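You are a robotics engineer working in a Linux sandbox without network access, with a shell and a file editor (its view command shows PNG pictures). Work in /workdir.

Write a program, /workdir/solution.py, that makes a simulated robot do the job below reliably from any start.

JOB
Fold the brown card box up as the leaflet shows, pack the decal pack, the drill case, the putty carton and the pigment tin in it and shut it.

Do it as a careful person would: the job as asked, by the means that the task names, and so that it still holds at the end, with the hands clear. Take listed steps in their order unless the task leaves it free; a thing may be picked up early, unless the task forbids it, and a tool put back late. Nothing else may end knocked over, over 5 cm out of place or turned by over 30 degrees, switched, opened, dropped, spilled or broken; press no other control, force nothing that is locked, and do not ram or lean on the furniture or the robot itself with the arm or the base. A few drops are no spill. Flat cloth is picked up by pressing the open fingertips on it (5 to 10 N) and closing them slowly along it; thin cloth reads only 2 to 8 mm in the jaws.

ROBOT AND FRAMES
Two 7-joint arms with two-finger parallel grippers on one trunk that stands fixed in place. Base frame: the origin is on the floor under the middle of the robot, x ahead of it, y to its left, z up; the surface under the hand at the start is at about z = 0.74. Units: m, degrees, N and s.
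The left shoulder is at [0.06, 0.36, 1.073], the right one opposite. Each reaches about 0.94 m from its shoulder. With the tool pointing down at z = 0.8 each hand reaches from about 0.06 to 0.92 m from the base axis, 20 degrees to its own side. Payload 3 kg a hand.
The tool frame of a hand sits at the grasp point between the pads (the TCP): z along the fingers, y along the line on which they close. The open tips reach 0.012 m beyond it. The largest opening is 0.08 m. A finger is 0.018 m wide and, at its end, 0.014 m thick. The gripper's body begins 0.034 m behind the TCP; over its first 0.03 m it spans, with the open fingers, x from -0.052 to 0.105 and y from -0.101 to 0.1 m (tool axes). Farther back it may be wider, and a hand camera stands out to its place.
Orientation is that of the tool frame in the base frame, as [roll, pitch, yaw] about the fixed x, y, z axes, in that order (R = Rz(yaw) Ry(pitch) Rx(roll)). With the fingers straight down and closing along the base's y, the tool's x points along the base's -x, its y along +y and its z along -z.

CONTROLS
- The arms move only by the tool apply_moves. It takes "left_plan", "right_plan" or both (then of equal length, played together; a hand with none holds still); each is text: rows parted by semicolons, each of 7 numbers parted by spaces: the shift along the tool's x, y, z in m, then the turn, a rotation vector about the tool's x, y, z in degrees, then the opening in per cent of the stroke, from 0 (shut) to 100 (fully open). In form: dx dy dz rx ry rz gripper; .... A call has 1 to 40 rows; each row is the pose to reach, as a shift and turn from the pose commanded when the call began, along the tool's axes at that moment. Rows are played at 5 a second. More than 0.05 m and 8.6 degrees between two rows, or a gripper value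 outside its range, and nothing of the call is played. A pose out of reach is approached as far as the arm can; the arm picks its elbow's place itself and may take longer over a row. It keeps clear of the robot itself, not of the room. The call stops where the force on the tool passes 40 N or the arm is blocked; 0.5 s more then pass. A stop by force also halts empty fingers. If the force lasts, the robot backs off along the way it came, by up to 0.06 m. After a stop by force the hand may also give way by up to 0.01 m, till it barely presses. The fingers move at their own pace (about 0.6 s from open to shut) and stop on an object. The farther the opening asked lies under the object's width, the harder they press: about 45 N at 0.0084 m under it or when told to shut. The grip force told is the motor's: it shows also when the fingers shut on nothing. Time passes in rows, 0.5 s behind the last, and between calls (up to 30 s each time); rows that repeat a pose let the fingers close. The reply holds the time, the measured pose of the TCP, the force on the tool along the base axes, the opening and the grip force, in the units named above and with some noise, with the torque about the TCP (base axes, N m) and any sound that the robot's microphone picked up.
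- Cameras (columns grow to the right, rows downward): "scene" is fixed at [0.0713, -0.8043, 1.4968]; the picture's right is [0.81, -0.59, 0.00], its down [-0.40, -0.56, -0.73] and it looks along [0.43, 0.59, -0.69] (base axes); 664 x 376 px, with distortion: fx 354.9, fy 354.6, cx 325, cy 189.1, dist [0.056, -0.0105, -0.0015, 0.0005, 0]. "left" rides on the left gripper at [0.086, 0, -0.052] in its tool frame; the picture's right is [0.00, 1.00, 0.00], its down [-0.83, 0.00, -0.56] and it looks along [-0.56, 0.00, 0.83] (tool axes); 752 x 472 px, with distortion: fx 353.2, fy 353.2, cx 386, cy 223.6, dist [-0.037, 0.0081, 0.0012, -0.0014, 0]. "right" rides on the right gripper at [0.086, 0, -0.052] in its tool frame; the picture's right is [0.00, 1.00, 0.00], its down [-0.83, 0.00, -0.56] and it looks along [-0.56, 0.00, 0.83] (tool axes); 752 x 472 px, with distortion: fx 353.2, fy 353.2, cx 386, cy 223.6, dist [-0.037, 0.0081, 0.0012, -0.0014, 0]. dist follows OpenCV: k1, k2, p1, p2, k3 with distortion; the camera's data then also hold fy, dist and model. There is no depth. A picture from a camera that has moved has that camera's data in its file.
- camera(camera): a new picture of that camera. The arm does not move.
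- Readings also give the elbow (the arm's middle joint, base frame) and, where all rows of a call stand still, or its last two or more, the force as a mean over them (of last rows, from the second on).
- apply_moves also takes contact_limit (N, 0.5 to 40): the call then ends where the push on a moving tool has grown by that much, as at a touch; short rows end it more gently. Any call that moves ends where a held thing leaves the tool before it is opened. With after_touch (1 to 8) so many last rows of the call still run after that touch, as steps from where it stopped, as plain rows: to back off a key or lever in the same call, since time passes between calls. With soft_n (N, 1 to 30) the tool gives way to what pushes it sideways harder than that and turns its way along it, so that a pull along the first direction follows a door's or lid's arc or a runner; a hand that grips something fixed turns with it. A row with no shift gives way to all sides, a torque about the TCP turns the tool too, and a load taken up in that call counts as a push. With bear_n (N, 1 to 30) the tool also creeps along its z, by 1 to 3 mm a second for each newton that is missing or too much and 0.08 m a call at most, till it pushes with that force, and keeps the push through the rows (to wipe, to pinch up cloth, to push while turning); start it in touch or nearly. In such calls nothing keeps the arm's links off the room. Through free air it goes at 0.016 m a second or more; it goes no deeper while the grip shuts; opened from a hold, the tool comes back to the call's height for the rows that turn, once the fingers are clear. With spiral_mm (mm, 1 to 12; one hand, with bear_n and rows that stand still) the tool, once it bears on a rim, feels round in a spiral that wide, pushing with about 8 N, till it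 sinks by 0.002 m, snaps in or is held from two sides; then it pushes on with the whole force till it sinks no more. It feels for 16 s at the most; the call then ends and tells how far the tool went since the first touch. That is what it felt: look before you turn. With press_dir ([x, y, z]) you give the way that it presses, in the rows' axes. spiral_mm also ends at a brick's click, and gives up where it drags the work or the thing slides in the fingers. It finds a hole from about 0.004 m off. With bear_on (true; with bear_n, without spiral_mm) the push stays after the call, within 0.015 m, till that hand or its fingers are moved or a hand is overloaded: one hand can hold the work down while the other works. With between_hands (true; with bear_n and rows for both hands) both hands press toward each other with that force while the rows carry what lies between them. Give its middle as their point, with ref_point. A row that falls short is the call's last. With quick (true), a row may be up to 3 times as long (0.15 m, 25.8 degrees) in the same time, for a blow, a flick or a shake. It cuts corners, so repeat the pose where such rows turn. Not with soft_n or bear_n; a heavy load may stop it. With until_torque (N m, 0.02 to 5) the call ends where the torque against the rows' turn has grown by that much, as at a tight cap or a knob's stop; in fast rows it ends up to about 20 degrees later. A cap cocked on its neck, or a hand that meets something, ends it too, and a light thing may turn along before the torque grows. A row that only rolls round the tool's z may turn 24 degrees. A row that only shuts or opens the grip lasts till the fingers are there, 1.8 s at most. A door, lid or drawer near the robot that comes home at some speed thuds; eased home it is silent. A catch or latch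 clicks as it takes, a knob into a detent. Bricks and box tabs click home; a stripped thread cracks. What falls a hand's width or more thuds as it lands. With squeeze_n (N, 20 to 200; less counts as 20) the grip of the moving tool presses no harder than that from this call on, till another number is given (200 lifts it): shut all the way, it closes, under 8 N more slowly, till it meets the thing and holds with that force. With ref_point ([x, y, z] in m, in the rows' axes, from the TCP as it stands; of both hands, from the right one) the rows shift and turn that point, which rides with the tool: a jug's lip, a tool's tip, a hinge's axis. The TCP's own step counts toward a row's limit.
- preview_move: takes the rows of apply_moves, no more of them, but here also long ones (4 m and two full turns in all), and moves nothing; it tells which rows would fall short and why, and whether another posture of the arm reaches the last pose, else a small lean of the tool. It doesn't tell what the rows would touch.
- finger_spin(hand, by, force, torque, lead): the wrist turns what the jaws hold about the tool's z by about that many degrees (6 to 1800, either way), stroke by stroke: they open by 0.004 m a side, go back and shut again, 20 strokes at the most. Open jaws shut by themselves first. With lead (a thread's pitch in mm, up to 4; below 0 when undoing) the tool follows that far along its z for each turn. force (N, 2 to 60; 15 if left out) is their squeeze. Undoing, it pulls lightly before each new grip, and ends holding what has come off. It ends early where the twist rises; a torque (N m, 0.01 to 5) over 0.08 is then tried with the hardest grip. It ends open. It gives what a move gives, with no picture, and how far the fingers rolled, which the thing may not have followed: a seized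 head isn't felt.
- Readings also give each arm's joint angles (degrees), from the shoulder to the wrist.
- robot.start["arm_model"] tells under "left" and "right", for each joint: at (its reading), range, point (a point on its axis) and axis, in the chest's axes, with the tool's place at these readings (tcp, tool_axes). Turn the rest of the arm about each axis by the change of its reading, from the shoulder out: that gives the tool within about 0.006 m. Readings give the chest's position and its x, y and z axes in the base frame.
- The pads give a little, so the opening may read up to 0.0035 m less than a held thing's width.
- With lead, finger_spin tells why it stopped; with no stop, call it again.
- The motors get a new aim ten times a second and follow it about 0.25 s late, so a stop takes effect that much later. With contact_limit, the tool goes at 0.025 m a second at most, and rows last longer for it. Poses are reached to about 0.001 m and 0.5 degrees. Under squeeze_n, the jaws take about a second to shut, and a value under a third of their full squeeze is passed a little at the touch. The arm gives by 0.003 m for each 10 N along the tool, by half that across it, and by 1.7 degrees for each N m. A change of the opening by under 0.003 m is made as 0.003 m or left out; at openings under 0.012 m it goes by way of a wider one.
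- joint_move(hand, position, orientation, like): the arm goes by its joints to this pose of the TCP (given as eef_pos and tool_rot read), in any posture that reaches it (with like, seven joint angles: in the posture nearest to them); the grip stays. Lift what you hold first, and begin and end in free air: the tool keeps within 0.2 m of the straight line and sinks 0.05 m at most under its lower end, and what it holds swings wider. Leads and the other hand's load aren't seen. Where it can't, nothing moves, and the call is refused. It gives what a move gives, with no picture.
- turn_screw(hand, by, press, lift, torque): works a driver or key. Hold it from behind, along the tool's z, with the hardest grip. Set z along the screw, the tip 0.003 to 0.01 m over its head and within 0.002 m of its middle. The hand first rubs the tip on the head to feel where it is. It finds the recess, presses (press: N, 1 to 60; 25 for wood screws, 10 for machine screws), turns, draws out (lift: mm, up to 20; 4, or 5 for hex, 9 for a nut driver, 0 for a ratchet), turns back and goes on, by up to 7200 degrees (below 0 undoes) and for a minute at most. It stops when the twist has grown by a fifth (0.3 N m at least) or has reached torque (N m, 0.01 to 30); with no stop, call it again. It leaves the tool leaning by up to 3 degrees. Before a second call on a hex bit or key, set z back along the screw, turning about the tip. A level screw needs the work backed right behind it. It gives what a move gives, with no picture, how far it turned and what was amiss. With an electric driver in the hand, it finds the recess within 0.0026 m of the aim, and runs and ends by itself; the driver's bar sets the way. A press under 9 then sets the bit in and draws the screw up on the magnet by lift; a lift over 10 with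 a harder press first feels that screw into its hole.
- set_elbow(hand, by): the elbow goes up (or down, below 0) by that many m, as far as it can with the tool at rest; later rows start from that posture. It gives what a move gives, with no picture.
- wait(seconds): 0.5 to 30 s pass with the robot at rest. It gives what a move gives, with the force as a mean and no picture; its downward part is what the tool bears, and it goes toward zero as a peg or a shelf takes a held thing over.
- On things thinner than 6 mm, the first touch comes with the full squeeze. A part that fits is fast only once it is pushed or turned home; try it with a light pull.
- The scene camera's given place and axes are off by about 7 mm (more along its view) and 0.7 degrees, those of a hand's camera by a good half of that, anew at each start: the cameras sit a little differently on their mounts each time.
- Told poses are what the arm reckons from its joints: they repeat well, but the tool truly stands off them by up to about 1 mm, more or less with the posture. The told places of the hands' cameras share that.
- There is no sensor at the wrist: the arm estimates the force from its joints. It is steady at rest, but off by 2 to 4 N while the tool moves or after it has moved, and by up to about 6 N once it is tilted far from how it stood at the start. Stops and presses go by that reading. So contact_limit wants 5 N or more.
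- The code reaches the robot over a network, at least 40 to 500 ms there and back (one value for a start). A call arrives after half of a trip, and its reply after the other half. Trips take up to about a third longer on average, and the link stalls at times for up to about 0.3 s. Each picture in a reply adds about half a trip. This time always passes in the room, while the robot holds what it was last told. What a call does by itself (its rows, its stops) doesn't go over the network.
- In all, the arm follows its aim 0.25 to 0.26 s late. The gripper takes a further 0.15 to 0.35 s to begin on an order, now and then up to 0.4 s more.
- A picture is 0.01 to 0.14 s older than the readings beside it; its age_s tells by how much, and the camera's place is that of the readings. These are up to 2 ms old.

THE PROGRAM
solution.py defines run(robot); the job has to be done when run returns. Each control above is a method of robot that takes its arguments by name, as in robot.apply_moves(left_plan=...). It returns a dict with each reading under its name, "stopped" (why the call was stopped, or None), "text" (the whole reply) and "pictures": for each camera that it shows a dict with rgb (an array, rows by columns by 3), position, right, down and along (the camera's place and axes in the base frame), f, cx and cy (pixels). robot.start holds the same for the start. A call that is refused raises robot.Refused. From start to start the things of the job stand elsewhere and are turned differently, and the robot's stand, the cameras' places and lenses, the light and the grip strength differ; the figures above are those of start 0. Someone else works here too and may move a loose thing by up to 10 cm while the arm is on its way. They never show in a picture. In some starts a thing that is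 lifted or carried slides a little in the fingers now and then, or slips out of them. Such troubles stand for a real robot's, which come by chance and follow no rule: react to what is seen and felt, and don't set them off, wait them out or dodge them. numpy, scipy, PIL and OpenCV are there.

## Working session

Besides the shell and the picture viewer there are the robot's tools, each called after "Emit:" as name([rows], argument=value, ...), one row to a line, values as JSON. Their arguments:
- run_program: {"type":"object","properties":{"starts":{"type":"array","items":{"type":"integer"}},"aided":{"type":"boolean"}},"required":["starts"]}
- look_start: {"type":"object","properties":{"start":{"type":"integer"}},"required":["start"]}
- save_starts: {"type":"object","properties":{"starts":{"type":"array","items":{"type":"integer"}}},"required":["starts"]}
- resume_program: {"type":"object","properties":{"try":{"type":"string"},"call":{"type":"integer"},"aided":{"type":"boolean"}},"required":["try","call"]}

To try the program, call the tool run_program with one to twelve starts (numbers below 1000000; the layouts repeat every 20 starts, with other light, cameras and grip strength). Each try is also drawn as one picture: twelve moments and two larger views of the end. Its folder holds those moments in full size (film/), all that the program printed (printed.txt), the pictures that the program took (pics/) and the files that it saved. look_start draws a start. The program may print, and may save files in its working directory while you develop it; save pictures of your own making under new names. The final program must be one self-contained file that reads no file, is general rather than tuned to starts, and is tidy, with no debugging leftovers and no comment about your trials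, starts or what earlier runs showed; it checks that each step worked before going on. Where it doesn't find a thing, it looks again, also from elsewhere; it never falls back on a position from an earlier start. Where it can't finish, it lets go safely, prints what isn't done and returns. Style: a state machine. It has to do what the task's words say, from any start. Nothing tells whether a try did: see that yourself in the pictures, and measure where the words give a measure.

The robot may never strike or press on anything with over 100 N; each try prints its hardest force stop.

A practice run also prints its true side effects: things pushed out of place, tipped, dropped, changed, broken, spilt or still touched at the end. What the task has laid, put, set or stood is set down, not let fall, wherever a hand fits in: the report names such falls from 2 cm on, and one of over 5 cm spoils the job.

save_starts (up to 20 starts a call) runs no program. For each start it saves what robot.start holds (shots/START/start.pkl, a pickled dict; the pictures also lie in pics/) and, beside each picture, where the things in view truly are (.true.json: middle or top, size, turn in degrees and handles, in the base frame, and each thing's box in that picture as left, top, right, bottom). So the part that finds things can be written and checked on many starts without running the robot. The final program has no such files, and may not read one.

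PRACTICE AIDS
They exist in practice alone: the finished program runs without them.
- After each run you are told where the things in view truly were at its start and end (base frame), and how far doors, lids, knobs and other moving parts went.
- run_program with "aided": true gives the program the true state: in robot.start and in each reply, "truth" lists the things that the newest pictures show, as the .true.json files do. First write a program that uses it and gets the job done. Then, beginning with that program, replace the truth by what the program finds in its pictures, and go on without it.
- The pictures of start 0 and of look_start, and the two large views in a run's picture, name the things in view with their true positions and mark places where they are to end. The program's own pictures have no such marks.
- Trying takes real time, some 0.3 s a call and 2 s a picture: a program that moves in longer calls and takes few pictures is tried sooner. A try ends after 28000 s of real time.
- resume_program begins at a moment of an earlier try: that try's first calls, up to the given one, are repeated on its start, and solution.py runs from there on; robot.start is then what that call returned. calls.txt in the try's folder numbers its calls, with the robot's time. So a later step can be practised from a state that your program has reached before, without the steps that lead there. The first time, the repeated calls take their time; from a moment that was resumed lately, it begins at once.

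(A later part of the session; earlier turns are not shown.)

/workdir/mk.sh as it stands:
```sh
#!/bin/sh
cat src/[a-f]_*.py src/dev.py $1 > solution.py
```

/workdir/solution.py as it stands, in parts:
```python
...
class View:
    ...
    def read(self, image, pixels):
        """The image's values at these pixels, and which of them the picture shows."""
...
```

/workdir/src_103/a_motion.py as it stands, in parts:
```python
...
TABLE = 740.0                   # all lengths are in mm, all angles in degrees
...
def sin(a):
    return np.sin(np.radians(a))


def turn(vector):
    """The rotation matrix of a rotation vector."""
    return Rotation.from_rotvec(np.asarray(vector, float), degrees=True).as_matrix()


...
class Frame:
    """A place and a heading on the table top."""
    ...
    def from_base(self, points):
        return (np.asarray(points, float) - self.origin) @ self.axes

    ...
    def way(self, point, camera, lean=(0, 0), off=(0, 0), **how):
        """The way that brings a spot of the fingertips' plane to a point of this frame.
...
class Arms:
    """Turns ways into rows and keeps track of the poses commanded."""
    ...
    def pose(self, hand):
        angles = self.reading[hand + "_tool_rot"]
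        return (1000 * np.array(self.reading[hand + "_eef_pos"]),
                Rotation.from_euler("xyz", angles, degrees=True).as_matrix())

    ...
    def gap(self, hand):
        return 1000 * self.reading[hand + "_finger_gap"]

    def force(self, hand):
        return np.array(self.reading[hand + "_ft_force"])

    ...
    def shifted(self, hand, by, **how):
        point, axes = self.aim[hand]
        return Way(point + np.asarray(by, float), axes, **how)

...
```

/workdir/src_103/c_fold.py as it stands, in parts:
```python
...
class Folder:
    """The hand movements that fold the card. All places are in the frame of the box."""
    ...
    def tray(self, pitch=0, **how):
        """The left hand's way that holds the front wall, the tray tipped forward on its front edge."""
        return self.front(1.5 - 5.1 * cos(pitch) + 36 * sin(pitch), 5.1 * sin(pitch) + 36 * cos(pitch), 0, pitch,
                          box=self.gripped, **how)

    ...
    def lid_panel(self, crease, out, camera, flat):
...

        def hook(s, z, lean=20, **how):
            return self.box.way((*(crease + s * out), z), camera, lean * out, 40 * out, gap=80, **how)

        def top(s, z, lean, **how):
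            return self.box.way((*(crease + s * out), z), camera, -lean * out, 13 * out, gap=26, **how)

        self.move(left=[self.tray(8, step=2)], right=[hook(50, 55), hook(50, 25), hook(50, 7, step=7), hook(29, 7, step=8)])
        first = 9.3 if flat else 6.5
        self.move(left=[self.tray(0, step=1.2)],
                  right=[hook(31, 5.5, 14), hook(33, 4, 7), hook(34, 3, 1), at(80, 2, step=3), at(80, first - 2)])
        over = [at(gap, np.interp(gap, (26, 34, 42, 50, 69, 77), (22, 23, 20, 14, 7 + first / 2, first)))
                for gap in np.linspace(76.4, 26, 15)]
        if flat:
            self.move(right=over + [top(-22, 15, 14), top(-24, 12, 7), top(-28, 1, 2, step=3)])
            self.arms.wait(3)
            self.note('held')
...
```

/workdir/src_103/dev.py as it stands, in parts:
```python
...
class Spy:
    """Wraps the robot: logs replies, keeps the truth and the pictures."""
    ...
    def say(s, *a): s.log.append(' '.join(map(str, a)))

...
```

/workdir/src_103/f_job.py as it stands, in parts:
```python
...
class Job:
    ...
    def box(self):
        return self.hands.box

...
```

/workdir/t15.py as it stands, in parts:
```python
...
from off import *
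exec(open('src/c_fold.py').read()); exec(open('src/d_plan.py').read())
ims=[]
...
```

```bash
cd /workdir && cat > e33.py <<'E'

def run(robot):
    spy = Spy(robot); arms = Arms(spy); h = Folder(arms)
    side = SIDE; crease, out, camera = np.array((side * 87., 215)), np.array((side, 0.)), (0, 1)
    def fit_frame(hand, make):
        p, a = arms.pose(hand); w = make(Frame(0, 0, 0)); R = a @ w.axes.T; yaw = np.degrees(np.arctan2(R[1, 0], R[0, 0]))
        o = p - turn((0, 0, yaw)) @ (w.point - (0, 0, TABLE)); return Frame(o[0], o[1], yaw)
    h.box = fit_frame('right', lambda f: f.way((*(crease + 29 * out), 7), camera, 20 * out, 40 * out))
    def tr(f): h.gripped = f; return h.tray(8)
    h.gripped = fit_frame('left', tr); arms.asked['left'] = 0
    def at(gap, lean, z=-3, s=60, **how): return h.box.way((*(crease - s * out), z), camera, -lean * out, -(gap / 2 + 14) * out, gap=gap, **how)
    def hook(s, z, lean=20, **how): return h.box.way((*(crease + s * out), z), camera, lean * out, 40 * out, gap=80, **how)
    def top(s, z, lean, **how): return h.box.way((*(crease + s * out), z), camera, -lean * out, 13 * out, gap=26, **how)
    def move(**a):
        try: h.move(**a)
        finally:
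            p, ax = arms.pose('right'); e = np.sign(h.box.axes[:, 0] * side @ ax[:, 1])
            o = h.box.from_base(p + ax @ (0, e * arms.gap('right') / 2, 12)); w = spy.T.get(LR[side] + 'lid wing', {}).get('now', 0)
            spy.say('s%.1f z%.1f g%.1f w%.0f up%.1f' % (side * o[0] - 87, o[2], arms.gap('right'), w, 1.5 + 45 * sin(w) - o[2]), 'F', np.int32(h.box.axes.T @ arms.force('right')), arms.reading['right_finger_force'])
    try: variant(h, move, at, hook, top)
    except Trouble as e: spy.say('!!', str(e)[:60])
    finally: print('\n'.join(l[:170] for l in spy.log if '>>' not in l))
LR = {1: 'right ', -1: 'left ', 0: ''}
SIDE = -1
E
cat > var.py <<'E'
def variant(h, move, at, hook, top):
    first = 9.3
    move(left=[h.tray(0, step=1.2)], right=[hook(31, 5.5, 14), hook(33, 4, 7), hook(34, 3, 1), at(80, 2, step=3), at(80, first - 2)])
    over = [at(gap, np.interp(gap, (26, 34, 42, 50, 69, 77), (22, 23, 20, 14, 7 + first / 2, first))) for gap in np.linspace(76.4, 26, 15)]
    for w in over[:6]: move(right=[w])
    move(right=over[6:])
E
cat e33.py var.py > e34.py; ./mk.sh e34.py
```

```text
(no output)
```

Emit:
resume_program(try="runs/103_start164", call=152, aided=true)

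```text
start 164: the program ran to its end; ended at 396 s after 8 calls; force stops 0; side effects: swap box front is still touched; swap box inner is still touched; swap box lid is still touched; swap box left dust is still touched; picture: runs/104_start164/film.png
truly, at the start (base frame, m): brown card box middle [0.448, -0.187, 0.741], turned 165.0 degrees; decal pack middle [0.62, 0.138, 0.756], turned -90.0 degrees; brown card box inside top [0.447, -0.189, 0.743], turned 165.0 degrees; drill case middle [0.559, 0.093, 0.756], turned -81.0 degrees; putty carton middle [0.689, 0.133, 0.757], turned -83.0 degrees; pigment tin middle [0.5, 0.154, 0.757], turned -86.0 degrees; brown card box left side middle [0.562, -0.217, 0.741], turned to -0.0 degrees (shut 90.0, open 0.0); brown card box left front ear middle [0.587, -0.123, 0.741], turned to -0.0 degrees (shut 90.0, open 0.0); box leaflet middle [0.779, -0.271, 0.873], turned -77.0 degrees; supplies board middle [0.597, 0.126, 0.744], turned -86.0 degrees; brown card box left back ear middle [0.537, -0.311, 0.741], turned to 0.0 degrees (shut 90.0, open 0.0); brown card box front wall middle [0.473, -0.092, 0.741], turned to -0.0 degrees (shut 90.0, open 0.0); brown card box wall top middle [0.48, -0.063, 0.741], turned to -0.0 degrees (shut 90.0, open 0.0); brown card box back wall middle [0.423, -0.282, 0.741], turned to -0.0 degrees (shut 90.0, open 0.0); brown card box inner wall middle [0.488, -0.035, 0.741], turned to 0.0 degrees (shut 90.0, open 0.0); brown card box left lid wing middle [0.502, -0.402, 0.741], turned to 0.0 degrees (shut 90.0, open 0.0)
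truly, at the end (base frame, m): brown card box middle [0.48, -0.159, 0.742], turned -180.0 degrees; decal pack middle [0.62, 0.138, 0.756], turned -90.0 degrees; drill case middle [0.559, 0.093, 0.756], turned -81.0 degrees; putty carton middle [0.689, 0.133, 0.757], turned -83.0 degrees; pigment tin middle [0.5, 0.154, 0.757], turned -86.0 degrees; brown card box wall top middle [0.48, -0.091, 0.795], turned to 78.3 degrees (shut 90.0, open 0.0); brown card box inner wall middle [0.48, -0.094, 0.77], turned to 102.1 degrees (shut 90.0, open 0.0); brown card box front wall middle [0.48, -0.087, 0.768], turned to 89.7 degrees (shut 90.0, open 0.0); brown card box left lid wing middle [0.552, -0.353, 0.753], turned to 143.1 degrees (shut 90.0, open 0.0); brown card box lid middle [0.481, -0.35, 0.741], turned to 0.0 degrees (shut 90.0, open 0.0); brown card box left front ear middle [0.543, -0.091, 0.768], turned to 89.6 degrees (shut 90.0, open 0.0); brown card box lid flap middle [0.481, -0.439, 0.742], turned to 1.4 degrees (shut 90.0, open 0.0); brown card box left side middle [0.572, -0.159, 0.768], turned to 89.5 degrees (shut 90.0, open 0.0); brown card box right side middle [0.389, -0.159, 0.768], turned to 89.7 degrees (shut 90.0, open 0.0); brown card box back wall middle [0.48, -0.257, 0.742], turned to -0.0 degrees (shut 90.0, open 0.0); brown card box right lid wing middle [0.397, -0.354, 0.761], turned to 99.6 degrees (shut 90.0, open 0.0)
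truly, parts that move: brown card box left side turns from 90 (shut) to 0 (open) degrees: -0 at the start, -0 to 149.8 on the way, 89.5 at the end; brown card box left front ear turns from 90 (shut) to 0 (open) degrees: -0 at the start, -32.3 to 162.4 on the way, 89.6 at the end; brown card box left back ear turns from 90 (shut) to 0 (open) degrees: 0 at the start, -32.7 to 166.1 on the way, 93.2 at the end; brown card box front wall turns from 90 (shut) to 0 (open) degrees: -0 at the start, -0.5 to 90.7 on the way, 89.7 at the end; brown card box wall top turns from 90 (shut) to 0 (open) degrees: -0 at the start, -0.6 to 91.5 on the way, 78.3 at the end; brown card box back wall turns from 90 (shut) to 0 (open) degrees: -0 at the start, -0.5 to 3.6 on the way, -0 at the end; brown card box inner wall turns from 90 (shut) to 0 (open) degrees: 0 at the start, 0 to 110.3 on the way, 102.1 at the end; brown card box left lid wing turns from 90 (shut) to 0 (open) degrees: 0 at the start, 0 to 143.1 on the way, 143.1 at the end
s34.3 z11.7 g80.0 w43 up20.6 F [ 0 -1  7] 0.1
s30.5 z14.9 g76.2 w51 up21.4 F [0 0 8] 0.6
s27.4 z16.3 g73.4 w55 up22.3 F [ 0 -1  7] 1.1
s23.7 z17.4 g70.0 w61 up23.5 F [-1  2  8] 1.4
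s20.0 z17.4 g66.2 w66 up25.2 F [-1  2  8] 1.8
s16.8 z17.3 g62.4 w72 up26.9 F [-2  0  8] 0.5
s13.5 z17.5 g58.6 w78 up28.0 F [-2  1  8] 0.2
s-18.9 z17.8 g25.3 w143 up10.7 F [-3  3  8] 0.3
```

```bash
cd /workdir && cat > var.py <<'E'
def variant(h, move, at, hook, top):
    first = 9.3
    move(left=[h.tray(0, step=1.2)], right=[hook(31, 5.5, 14), hook(33, 4, 7), hook(34, 3, 1), at(80, 2, step=3), at(80, first - 2)])
    over = [at(gap, np.interp(gap, (26, 34, 42, 50, 69, 77), (22, 23, 20, 14, 7 + first / 2, first))) for gap in np.linspace(76.4, 26, 15)]
    try: move(right=over[:8])
    except Trouble: print(h.arms.heard.replace('\n', ' | ')[:1000]); raise
E
cat e33.py var.py > e34.py; ./mk.sh e34.py
```

```text
(no output)
```

Emit:
resume_program(try="runs/103_start164", call=152, aided=true)

```text
start 164: the program ran to its end; ended at 387 s after 2 calls; force stops 0; side effects: swap box front is still touched; swap box inner is still touched; swap box lid is still touched; swap box left dust is still touched; picture: runs/105_start164/film.png
truly, at the start (base frame, m): brown card box middle [0.448, -0.187, 0.741], turned 165.0 degrees; decal pack middle [0.62, 0.138, 0.756], turned -90.0 degrees; brown card box inside top [0.447, -0.189, 0.743], turned 165.0 degrees; drill case middle [0.559, 0.093, 0.756], turned -81.0 degrees; putty carton middle [0.689, 0.133, 0.757], turned -83.0 degrees; pigment tin middle [0.5, 0.154, 0.757], turned -86.0 degrees; brown card box left side middle [0.562, -0.217, 0.741], turned to -0.0 degrees (shut 90.0, open 0.0); brown card box left front ear middle [0.587, -0.123, 0.741], turned to -0.0 degrees (shut 90.0, open 0.0); box leaflet middle [0.779, -0.271, 0.873], turned -77.0 degrees; supplies board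 middle [0.597, 0.126, 0.744], turned -86.0 degrees; brown card box left back ear middle [0.537, -0.311, 0.741], turned to 0.0 degrees (shut 90.0, open 0.0); brown card box front wall middle [0.473, -0.092, 0.741], turned to -0.0 degrees (shut 90.0, open 0.0); brown card box wall top middle [0.48, -0.063, 0.741], turned to -0.0 degrees (shut 90.0, open 0.0); brown card box back wall middle [0.423, -0.282, 0.741], turned to -0.0 degrees (shut 90.0, open 0.0); brown card box inner wall middle [0.488, -0.035, 0.741], turned to 0.0 degrees (shut 90.0, open 0.0); brown card box left lid wing middle [0.502, -0.402, 0.741], turned to 0.0 degrees (shut 90.0, open 0.0)
truly, at the end (base frame, m): brown card box middle [0.481, -0.159, 0.741], turned -180.0 degrees; decal pack middle [0.62, 0.138, 0.756], turned -90.0 degrees; brown card box inside top [0.481, -0.161, 0.743], turned -180.0 degrees; drill case middle [0.559, 0.093, 0.756], turned -81.0 degrees; putty carton middle [0.689, 0.133, 0.757], turned -83.0 degrees; pigment tin middle [0.5, 0.154, 0.757], turned -86.0 degrees; brown card box wall top middle [0.48, -0.091, 0.795], turned to 78.3 degrees (shut 90.0, open 0.0); brown card box inner wall middle [0.48, -0.094, 0.77], turned to 102.0 degrees (shut 90.0, open 0.0); brown card box front wall middle [0.48, -0.087, 0.768], turned to 89.7 degrees (shut 90.0, open 0.0); brown card box left lid wing middle [0.569, -0.353, 0.761], turned to 89.7 degrees (shut 90.0, open 0.0); brown card box lid middle [0.482, -0.35, 0.741], turned to -0.0 degrees (shut 90.0, open 0.0); brown card box lid flap middle [0.482, -0.439, 0.742], turned to 1.4 degrees (shut 90.0, open 0.0); brown card box left side middle [0.572, -0.159, 0.768], turned to 89.5 degrees (shut 90.0, open 0.0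); brown card box right side middle [0.389, -0.159, 0.768], turned to 89.7 degrees (shut 90.0, open 0.0); brown card box back wall middle [0.481, -0.257, 0.741], turned to -0.0 degrees (shut 90.0, open 0.0); brown card box left back ear middle [0.543, -0.225, 0.768], turned to 93.2 degrees (shut 90.0, open 0.0)
truly, parts that move: brown card box left side turns from 90 (shut) to 0 (open) degrees: -0 at the start, -0 to 89.5 on the way, 89.5 at the end; brown card box left front ear turns from 90 (shut) to 0 (open) degrees: -0 at the start, -0 to 89.7 on the way, 89.6 at the end; brown card box left back ear turns from 90 (shut) to 0 (open) degrees: 0 at the start, 0 to 93.2 on the way, 93.2 at the end; brown card box front wall turns from 90 (shut) to 0 (open) degrees: -0 at the start, -0 to 90.1 on the way, 89.7 at the end; brown card box wall top turns from 90 (shut) to 0 (open) degrees: -0 at the start, -0 to 79 on the way, 78.3 at the end; brown card box back wall turns from 90 (shut) to 0 (open) degrees: -0 at the start, -0 to -0 on the way, -0 at the end; brown card box inner wall turns from 90 (shut) to 0 (open) degrees: 0 at the start, 0 to 102 on the way, 102 at the end; brown card box left lid wing turns from 90 (shut) to 0 (open) degrees: 0 at the start, 0 to 89.7 on the way, 89.7 at the end
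s34.3 z11.7 g80.0 w43 up20.6 F [ 0 -1  7] 0.1
s7.1 z17.0 g50.9 w90 up29.5 F [-4  0  6] 0.1
```

```bash
cd /workdir && cat > var.py <<'E'
def variant(h, move, at, hook, top):
    first = 9.3
    move(left=[h.tray(0, step=1.2)], right=[hook(31, 5.5, 14), hook(33, 4, 7), hook(34, 3, 1), at(80, 2, step=3), at(80, first - 2)])
    over = [at(gap, np.interp(gap, (26, 34, 42, 50, 69, 77), (22, 23, 20, 14, 7 + first / 2, first))) for gap in np.linspace(76.4, 26, 15)]
    spy = h.arms.robot
    try:
        spy.say('early'); move(right=[h.arms.shifted('right', (0, 0, 0), gap=76.4)]); move(right=[h.arms.shifted('right', (0, 0, 0), gap=72.8)]); move(right=[h.arms.shifted('right', (0, 0, 0), gap=69)])
    except Trouble as e: spy.say('!!', str(e)[:50])
    move(right=[at(80, first - 2, rest=3)])
    spy.say('late')
    for w in over[:2]: w.gap = 80
    move(right=over[:8])
E
cat e33.py var.py > e34.py; ./mk.sh e34.py
```

```text
(no output)
```

Emit:
resume_program(try="runs/103_start164", call=152, aided=true)

```text
start 164: the program ran to its end; ended at 394 s after 6 calls; force stops 0; side effects: swap box front is still touched; swap box inner is still touched; swap box lid is still touched; swap box left dust is still touched; picture: runs/106_start164/film.png
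truly, at the start (base frame, m): brown card box middle [0.448, -0.187, 0.741], turned 165.0 degrees; decal pack middle [0.62, 0.138, 0.756], turned -90.0 degrees; brown card box inside top [0.447, -0.189, 0.743], turned 165.0 degrees; drill case middle [0.559, 0.093, 0.756], turned -81.0 degrees; putty carton middle [0.689, 0.133, 0.757], turned -83.0 degrees; pigment tin middle [0.5, 0.154, 0.757], turned -86.0 degrees; brown card box left side middle [0.562, -0.217, 0.741], turned to -0.0 degrees (shut 90.0, open 0.0); brown card box left front ear middle [0.587, -0.123, 0.741], turned to -0.0 degrees (shut 90.0, open 0.0); box leaflet middle [0.779, -0.271, 0.873], turned -77.0 degrees; supplies board middle [0.597, 0.126, 0.744], turned -86.0 degrees; brown card box left back ear middle [0.537, -0.311, 0.741], turned to 0.0 degrees (shut 90.0, open 0.0); brown card box front wall middle [0.473, -0.092, 0.741], turned to -0.0 degrees (shut 90.0, open 0.0); brown card box wall top middle [0.48, -0.063, 0.741], turned to -0.0 degrees (shut 90.0, open 0.0); brown card box back wall middle [0.423, -0.282, 0.741], turned to -0.0 degrees (shut 90.0, open 0.0); brown card box inner wall middle [0.488, -0.035, 0.741], turned to 0.0 degrees (shut 90.0, open 0.0); brown card box left lid wing middle [0.502, -0.402, 0.741], turned to 0.0 degrees (shut 90.0, open 0.0)
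truly, at the end (base frame, m): brown card box middle [0.481, -0.159, 0.742], turned -180.0 degrees; decal pack middle [0.62, 0.138, 0.756], turned -90.0 degrees; brown card box inside top [0.481, -0.161, 0.743], turned -180.0 degrees; drill case middle [0.559, 0.093, 0.756], turned -81.0 degrees; putty carton middle [0.689, 0.133, 0.757], turned -83.0 degrees; pigment tin middle [0.5, 0.154, 0.757], turned -86.0 degrees; brown card box wall top middle [0.481, -0.091, 0.795], turned to 78.3 degrees (shut 90.0, open 0.0); brown card box inner wall middle [0.481, -0.094, 0.77], turned to 102.0 degrees (shut 90.0, open 0.0); brown card box front wall middle [0.481, -0.088, 0.768], turned to 89.7 degrees (shut 90.0, open 0.0); brown card box left lid wing middle [0.569, -0.354, 0.761], turned to 89.6 degrees (shut 90.0, open 0.0); brown card box lid middle [0.481, -0.351, 0.741], turned to 0.2 degrees (shut 90.0, open 0.0); brown card box lid flap middle [0.482, -0.439, 0.742], turned to 1.4 degrees (shut 90.0, open 0.0); brown card box left side middle [0.573, -0.159, 0.768], turned to 89.5 degrees (shut 90.0, open 0.0); brown card box right side middle [0.389, -0.159, 0.768], turned to 89.7 degrees (shut 90.0, open 0.0); brown card box back wall middle [0.481, -0.258, 0.742], turned to -0.3 degrees (shut 90.0, open 0.0); brown card box left back ear middle [0.544, -0.226, 0.768], turned to 93.2 degrees (shut 90.0, open 0.0)
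truly, parts that move: brown card box left side turns from 90 (shut) to 0 (open) degrees: -0 at the start, -0 to 89.5 on the way, 89.5 at the end; brown card box left front ear turns from 90 (shut) to 0 (open) degrees: -0 at the start, -0 to 89.7 on the way, 89.6 at the end; brown card box left back ear turns from 90 (shut) to 0 (open) degrees: 0 at the start, 0 to 93.2 on the way, 93.2 at the end; brown card box front wall turns from 90 (shut) to 0 (open) degrees: -0 at the start, -0 to 90.1 on the way, 89.7 at the end; brown card box wall top turns from 90 (shut) to 0 (open) degrees: -0 at the start, -0 to 79 on the way, 78.3 at the end; brown card box back wall turns from 90 (shut) to 0 (open) degrees: -0 at the start, -0.3 to -0 on the way, -0.3 at the end; brown card box inner wall turns from 90 (shut) to 0 (open) degrees: 0 at the start, 0 to 102 on the way, 102 at the end; brown card box left lid wing turns from 90 (shut) to 0 (open) degrees: 0 at the start, 0 to 89.6 on the way, 89.6 at the end
s34.3 z11.7 g80.0 w43 up20.6 F [ 0 -1  7] 0.1
early
s31.9 z11.8 g76.8 w46 up22.0 F [3 1 8] 2.9
s30.0 z11.6 g73.8 w48 up23.6 F [3 1 7] 3.9
s27.8 z10.9 g70.0 w51 up25.7 F [3 0 7] 4.4
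s33.1 z11.7 g80.0 w43 up20.7 F [0 0 3] 0.0
late
s6.7 z17.1 g51.1 w90 up29.4 F [-6  0  7] 0.0
```

```bash
cd /workdir && for d in src_073 src_077 src_084 src_092 src_099; do echo == $d; sed -n '/def lid_panel/,/if flat:/p' $d/c_fold.py | grep 'self.move\|over =\|def at'; done; for f in runs/0[6-9]*_start*/log.txt runs/100_start*/log.txt; do echo $(echo $f | cut -c6-8) $(grep -c "^== fold \[('wing'" $f) $(awk '/^== /{cur=$0} /^!! a move ended/{ if (cur ~ /fold ..'"'"'wing/) n++} END{print n+0}' $f); done | awk '{a[$1]+=$2; b[$1]+=$3} END{for(k in a) print k, a[k], b[k]}' | sort
```

```text
== src_073
        def at(gap, lean, z=-3 if flat else 4.5, **how):
        self.move(left=[self.tray(8, step=2)], right=[hook(50, 100), hook(50, 25), hook(50, 7, step=7), hook(29, 7, step=8)])
        self.move(left=[self.tray(0, step=1.2)], right=[hook(31, 5.5, 14), hook(33, 4, 7), hook(34, 3, 1), at(80, 1, step=3)])
        over = [at(gap, np.interp(gap, (26, 34, 42, 50, 60, 72), (22, 23, 20, 14, 7, 2))) for gap in np.linspace(76.4, 26, 15)]
== src_077
        def at(gap, lean, z=-3 if flat else 4.5, **how):
        self.move(left=[self.tray(8, step=2)], right=[hook(50, 55), hook(50, 25), hook(50, 7, step=7), hook(29, 7, step=8)])
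        self.move(left=[self.tray(0, step=1.2)], right=[hook(31, 5.5, 14), hook(33, 4, 7), hook(34, 3, 1), at(80, 1, step=3)])
        over = [at(gap, np.interp(gap, (26, 34, 42, 50, 60, 72), (22, 23, 20, 14, 7, 2))) for gap in np.linspace(76.4, 26, 15)]
== src_084
        def at(gap, lean, z=-3 if flat else 4.5, **how):
        self.move(left=[self.tray(8, step=2)], right=[hook(50, 55), hook(50, 25), hook(50, 7, step=7), hook(29, 7, step=8)])
        self.move(left=[self.tray(0, step=1.2)], right=[hook(31, 5.5, 14), hook(33, 4, 7), hook(34, 3, 1), at(80, 1, step=3)])
        over = [at(gap, np.interp(gap, (26, 34, 42, 50, 60, 72), (22, 23, 20, 14, 7, 2))) for gap in np.linspace(76.4, 26, 15)]
== src_092
        def at(gap, lean, z=-3 if flat else 4.5, **how):
        self.move(left=[self.tray(8, step=2)], right=[hook(50, 55), hook(50, 25), hook(50, 7, step=7), hook(29, 7, step=8)])
        self.move(left=[self.tray(0, step=1.2)], right=[hook(31, 5.5, 14), hook(33, 4, 7), hook(34, 3, 1), at(80, 1, step=3)])
        over = [at(gap, np.interp(gap, (26, 34, 42, 50, 60, 72), (22, 23, 20, 14, 7, 2))) for gap in np.linspace(76.4, 26, 15)]
== src_099
        def at(gap, lean, z=-3 if flat else 4.5, **how):
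        self.move(left=[self.tray(8, step=2)], right=[hook(50, 55), hook(50, 25), hook(50, 7, step=7), hook(29, 7, step=8)])
        self.move(left=[self.tray(0, step=1.2)], right=[hook(31, 5.5, 14), hook(33, 4, 7), hook(34, 3, 1), at(80, 2, step=3), at(80, 4.5)])
        over = [at(gap, np.interp(gap, (26, 34, 42, 50, 69, 77), (22, 23, 20, 14, 10, 6.5))) for gap in np.linspace(76.4, 26, 15)]
060 0 0
061 0 0
062 0 0
063 0 0
064 0 0
065 0 0
066 0 0
068 0 0
069 0 0
070 4 0
071 0 0
072 13 5
073 4 2
077 6 0
084 10 0
092 16 0
093 19 3
100 18 2
```

```bash
cd /workdir && python3 - <<'E'
import cv2,numpy as np,glob
ims=[]
for f in ['runs/103_start164/pics/000_right.png','runs/103_start162/pics/283_left.png']:
    im=cv2.imread(f); im=np.uint8(np.clip((im/255.)**.5*300,0,255))
    ims.append(cv2.resize(im[310:472,130:290],None,fx=3,fy=3,interpolation=cv2.INTER_CUBIC))
cv2.imwrite('v/a.png',np.hstack(ims))
E
```

```text
(no output)
```

View /workdir/v/a.png

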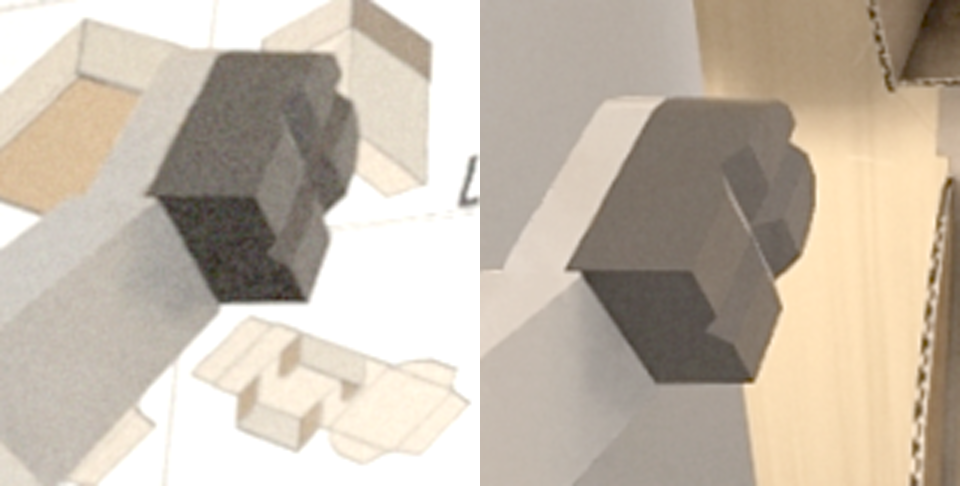

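```bash
cd /workdir && for f in runs/07[23]_start*/log.txt; do awk -v f=$f '/^== /{cur=$0} /^!! a move ended/{ if (cur ~ /fold ..'"'"'wing/) {getline n; print substr(f,6,12), substr(cur,9,16), substr($0,24,70), substr(n,1,80)} }' $f; done
python3 - <<'E'
s=open('src/c_fold.py').read()
old=s[s.index("        first = 9.3 if flat"):s.index("        if flat:\n")]
new='''        leans = (22, 23, 20, 14, 7, 3.2, 2, 2, 1) if flat else (22, 23, 20, 14, 12, 10, 8.7, 6.5, 4.5)
        self.move(left=[self.tray(0, step=1.2)],
                  right=[hook(31, 5.5, 14), hook(33, 4, 7), hook(34, 3, 1), at(80, 1 if flat else 2, step=3), at(80, leans[-1])])
        over = [at(gap, np.interp(gap, (26, 34, 42, 50, 60, 69, 72, 77, 80), leans)) for gap in np.linspace(76.4, 26, 15)]
'''
s=s.replace(old,new); open('src/c_fold.py','w').write(s)
E
sed -n '/def lid_panel/,/def wing/p' src/c_fold.py; sed -n 1025p solution.py; sed -n 1339p solution.py
```

```text
072_start20/ [('wing', 1)] out of reach) #144 292s trouble l[0 -71 36] g10 F[-2 -3 2] r[80 215 11] g80 F[0 1 -2] L=-2 w+=
072_start20/ [('wing', 1)] stopped in row 4 (right hand): the arm was blocked (arm near the robot #154 311s trouble l[1 -70 36] g10 F[-1 -1 4] r[76 223 124] g80 F[1 -1 0] w+=1 | 
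072_start20/ [('wing', 1)] out of reach) #163 328s trouble l[0 -73 37] g10 F[-2 -4 3] r[79 215 9] g80 F[2 3 -1] w+=14 | b
072_start20/ [('wing', 1)] out of reach) #173 346s trouble l[-1 -73 37] g10 F[-2 -1 1] r[99 215 78] g80 F[1 -2 -1] w+=1 |
072_start23/ [('wing', 1)] stopped in row 3 (right hand): the force on the tool passed its limit  #141 340s trouble r[78 216 4] g75 F[1 0 -1] w+=32 | box [-1. -1.8 0.9] 
073_start42/ [('wing', 1)] [  out of reach) #163 462s trouble l[-1 -72 36] g9 F[0 1 1] r[81 215 9] g80 F[1 0 -1] w+=11 | box
073_start42/ [('wing', -1)] [ stopped in row 4 (right hand): the force on the tool passed its limit  #187 526s trouble r[-78 216 5] g66 F[1 -1 0] w-=44 | box [0.6 0.1 0.3] 
    def lid_panel(self, crease, out, camera, flat):
        """Folds a wing or the flap: the outer finger gets under it, then the inner one holds the lid down.

        flat: it is pressed flat and so stays upright; else it keeps the spring that holds the lid shut.
        """
        crease, out = np.array(crease, float), np.array(out, float)

        def at(gap, lean, z=-3 if flat else 4.5, **how):
            return self.box.way((*(crease - 60 * out), z), camera, -lean * out, -(gap / 2 + 14) * out, gap=gap, **how)

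        def hook(s, z, lean=20, **how):
            return self.box.way((*(crease + s * out), z), camera, lean * out, 40 * out, gap=80, **how)

        def top(s, z, lean, **how):
            return self.box.way((*(crease + s * out), z), camera, -lean * out, 13 * out, gap=26, **how)

        self.move(left=[self.tray(8, step=2)], right=[hook(50, 55), hook(50, 25), hook(50, 7, step=7), hook(29, 7, step=8)])
        leans = (22, 23, 20, 14, 7, 3.2, 2, 2, 1) if flat else (22, 23, 20, 14, 12, 10, 8.7, 6.5, 4.5)
        self.move(left=[self.tray(0, step=1.2)],
                  right=[hook(31, 5.5, 14), hook(33, 4, 7), hook(34, 3, 1), at(80, 1 if flat else 2, step=3), at(80, leans[-1])])
        over = [at(gap, np.interp(gap, (26, 34, 42, 50, 60, 69, 72, 77, 80), leans)) for gap in np.linspace(76.4, 26, 15)]
        if flat:
            self.move(right=over + [top(-22, 15, 14), top(-24, 12, 7), top(-28, 1, 2, step=3)])
            self.arms.wait(3)
            self.note('held')
            self.move(right=[top(-26, 20, 2, step=7), top(-20, 70, 0, step=14)])
        else:
            self.move(right=over[:9] + [at(44, 18.5, rest=2)])
            self.note('held')
            self.move(right=[at(54, 11), at(66, 5), at(78, 2, rest=1), at(78, 0, 70, step=16)])

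    def wing(self, side):
            hidden |= (share > 0.004) & (share < 1) & (sides[:, 0] * hits[..., 1] > sides[:, 1] * hits[..., 0]).all(1)
            return None
```

```bash
cd /workdir && cat > var.py <<'E'
def variant(h, move, at, hook, top):
    out = np.array((-1., 0)); crease = np.array((-87., 215))
    def hook(s, z, lean=20, **how): return h.box.way((*(crease + (s - 5) * out), z), (0, 1), lean * out, 37.5 * out, gap=75, **how)
    move(right=[hook(29, 7, rest=2)])
    move(left=[h.tray(0, step=1.2)], right=[hook(31, 5.5, 14), hook(33, 4, 7), hook(34, 3, 1), at(75, 1, step=3)])
    over = [at(gap, np.interp(gap, (26, 34, 42, 50, 60, 72), (22, 23, 20, 14, 7, 2))) for gap in np.linspace(71.5, 26, 14)]
    for w in over[:3]: move(right=[w])
    move(right=over[3:] + [top(-22, 15, 14), top(-24, 12, 7), top(-28, 1, 2, step=3)])
E
cat e33.py var.py > e34.py; ./mk.sh e34.py
```

```text
(no output)
```

Emit:
resume_program(try="runs/103_start164", call=152, aided=true)

```text
start 164: the program ran to its end; ended at 395 s after 6 calls; force stops 0; side effects: swap box front is still touched; swap box inner is still touched; swap box left dust is still touched; picture: runs/107_start164/film.png
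truly, at the start (base frame, m): brown card box middle [0.448, -0.187, 0.741], turned 165.0 degrees; decal pack middle [0.62, 0.138, 0.756], turned -90.0 degrees; brown card box inside top [0.447, -0.189, 0.743], turned 165.0 degrees; drill case middle [0.559, 0.093, 0.756], turned -81.0 degrees; putty carton middle [0.689, 0.133, 0.757], turned -83.0 degrees; pigment tin middle [0.5, 0.154, 0.757], turned -86.0 degrees; brown card box left side middle [0.562, -0.217, 0.741], turned to -0.0 degrees (shut 90.0, open 0.0); brown card box left front ear middle [0.587, -0.123, 0.741], turned to -0.0 degrees (shut 90.0, open 0.0); box leaflet middle [0.779, -0.271, 0.873], turned -77.0 degrees; supplies board middle [0.597, 0.126, 0.744], turned -86.0 degrees; brown card box left back ear middle [0.537, -0.311, 0.741], turned to 0.0 degrees (shut 90.0, open 0.0); brown card box front wall middle [0.473, -0.092, 0.741], turned to -0.0 degrees (shut 90.0, open 0.0); brown card box wall top middle [0.48, -0.063, 0.741], turned to -0.0 degrees (shut 90.0, open 0.0); brown card box back wall middle [0.423, -0.282, 0.741], turned to -0.0 degrees (shut 90.0, open 0.0); brown card box inner wall middle [0.488, -0.035, 0.741], turned to 0.0 degrees (shut 90.0, open 0.0); brown card box left lid wing middle [0.502, -0.402, 0.741], turned to 0.0 degrees (shut 90.0, open 0.0)
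truly, at the end (base frame, m): brown card box middle [0.48, -0.16, 0.742], turned 180.0 degrees; decal pack middle [0.62, 0.138, 0.756], turned -90.0 degrees; brown card box inside top [0.48, -0.161, 0.743], turned 180.0 degrees; drill case middle [0.559, 0.093, 0.756], turned -81.0 degrees; putty carton middle [0.689, 0.133, 0.757], turned -83.0 degrees; pigment tin middle [0.5, 0.154, 0.757], turned -86.0 degrees; brown card box wall top middle [0.48, -0.091, 0.795], turned to 78.4 degrees (shut 90.0, open 0.0); brown card box inner wall middle [0.48, -0.095, 0.77], turned to 101.9 degrees (shut 90.0, open 0.0); brown card box front wall middle [0.48, -0.088, 0.768], turned to 89.7 degrees (shut 90.0, open 0.0); brown card box left lid wing middle [0.545, -0.355, 0.744], turned to 172.0 degrees (shut 90.0, open 0.0); brown card box lid middle [0.478, -0.351, 0.741], turned to 0.1 degrees (shut 90.0, open 0.0); brown card box lid flap middle [0.478, -0.439, 0.742], turned to 1.3 degrees (shut 90.0, open 0.0); brown card box left side middle [0.571, -0.16, 0.768], turned to 89.5 degrees (shut 90.0, open 0.0); brown card box right side middle [0.388, -0.159, 0.768], turned to 89.7 degrees (shut 90.0, open 0.0); brown card box back wall middle [0.479, -0.258, 0.742], turned to -0.1 degrees (shut 90.0, open 0.0); brown card box right lid wing middle [0.395, -0.354, 0.761], turned to 99.6 degrees (shut 90.0, open 0.0)
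truly, parts that move: brown card box left side turns from 90 (shut) to 0 (open) degrees: -0 at the start, -0 to 89.5 on the way, 89.5 at the end; brown card box left front ear turns from 90 (shut) to 0 (open) degrees: -0 at the start, -0 to 89.8 on the way, 89.6 at the end; brown card box left back ear turns from 90 (shut) to 0 (open) degrees: 0 at the start, 0 to 0 on the way, 0 at the end; brown card box front wall turns from 90 (shut) to 0 (open) degrees: -0 at the start, -0 to 90.2 on the way, 89.7 at the end; brown card box wall top turns from 90 (shut) to 0 (open) degrees: -0 at the start, -0 to 79 on the way, 78.4 at the end; brown card box back wall turns from 90 (shut) to 0 (open) degrees: -0 at the start, -0.1 to -0 on the way, -0.1 at the end; brown card box inner wall turns from 90 (shut) to 0 (open) degrees: 0 at the start, 0 to 101.9 on the way, 101.9 at the end; brown card box left lid wing turns from 90 (shut) to 0 (open) degrees: 0 at the start, 0 to 172 on the way, 172 at the end
s24.5 z7.0 g74.9 w0 up-5.2 F [-1  0  0] 0.1
s30.4 z2.6 g75.4 w33 up23.7 F [ 2  0 13] 1.8
s27.3 z4.3 g72.2 w39 up25.4 F [ 1  1 10] 4.6
s23.8 z6.0 g69.1 w45 up27.5 F [-2  1  9] 4.2
s19.6 z7.7 g64.7 w54 up30.3 F [-1  0  9] 2.8
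s-25.3 z5.9 g26.0 w172 up1.9 F [-3  1 10] 1.5
```

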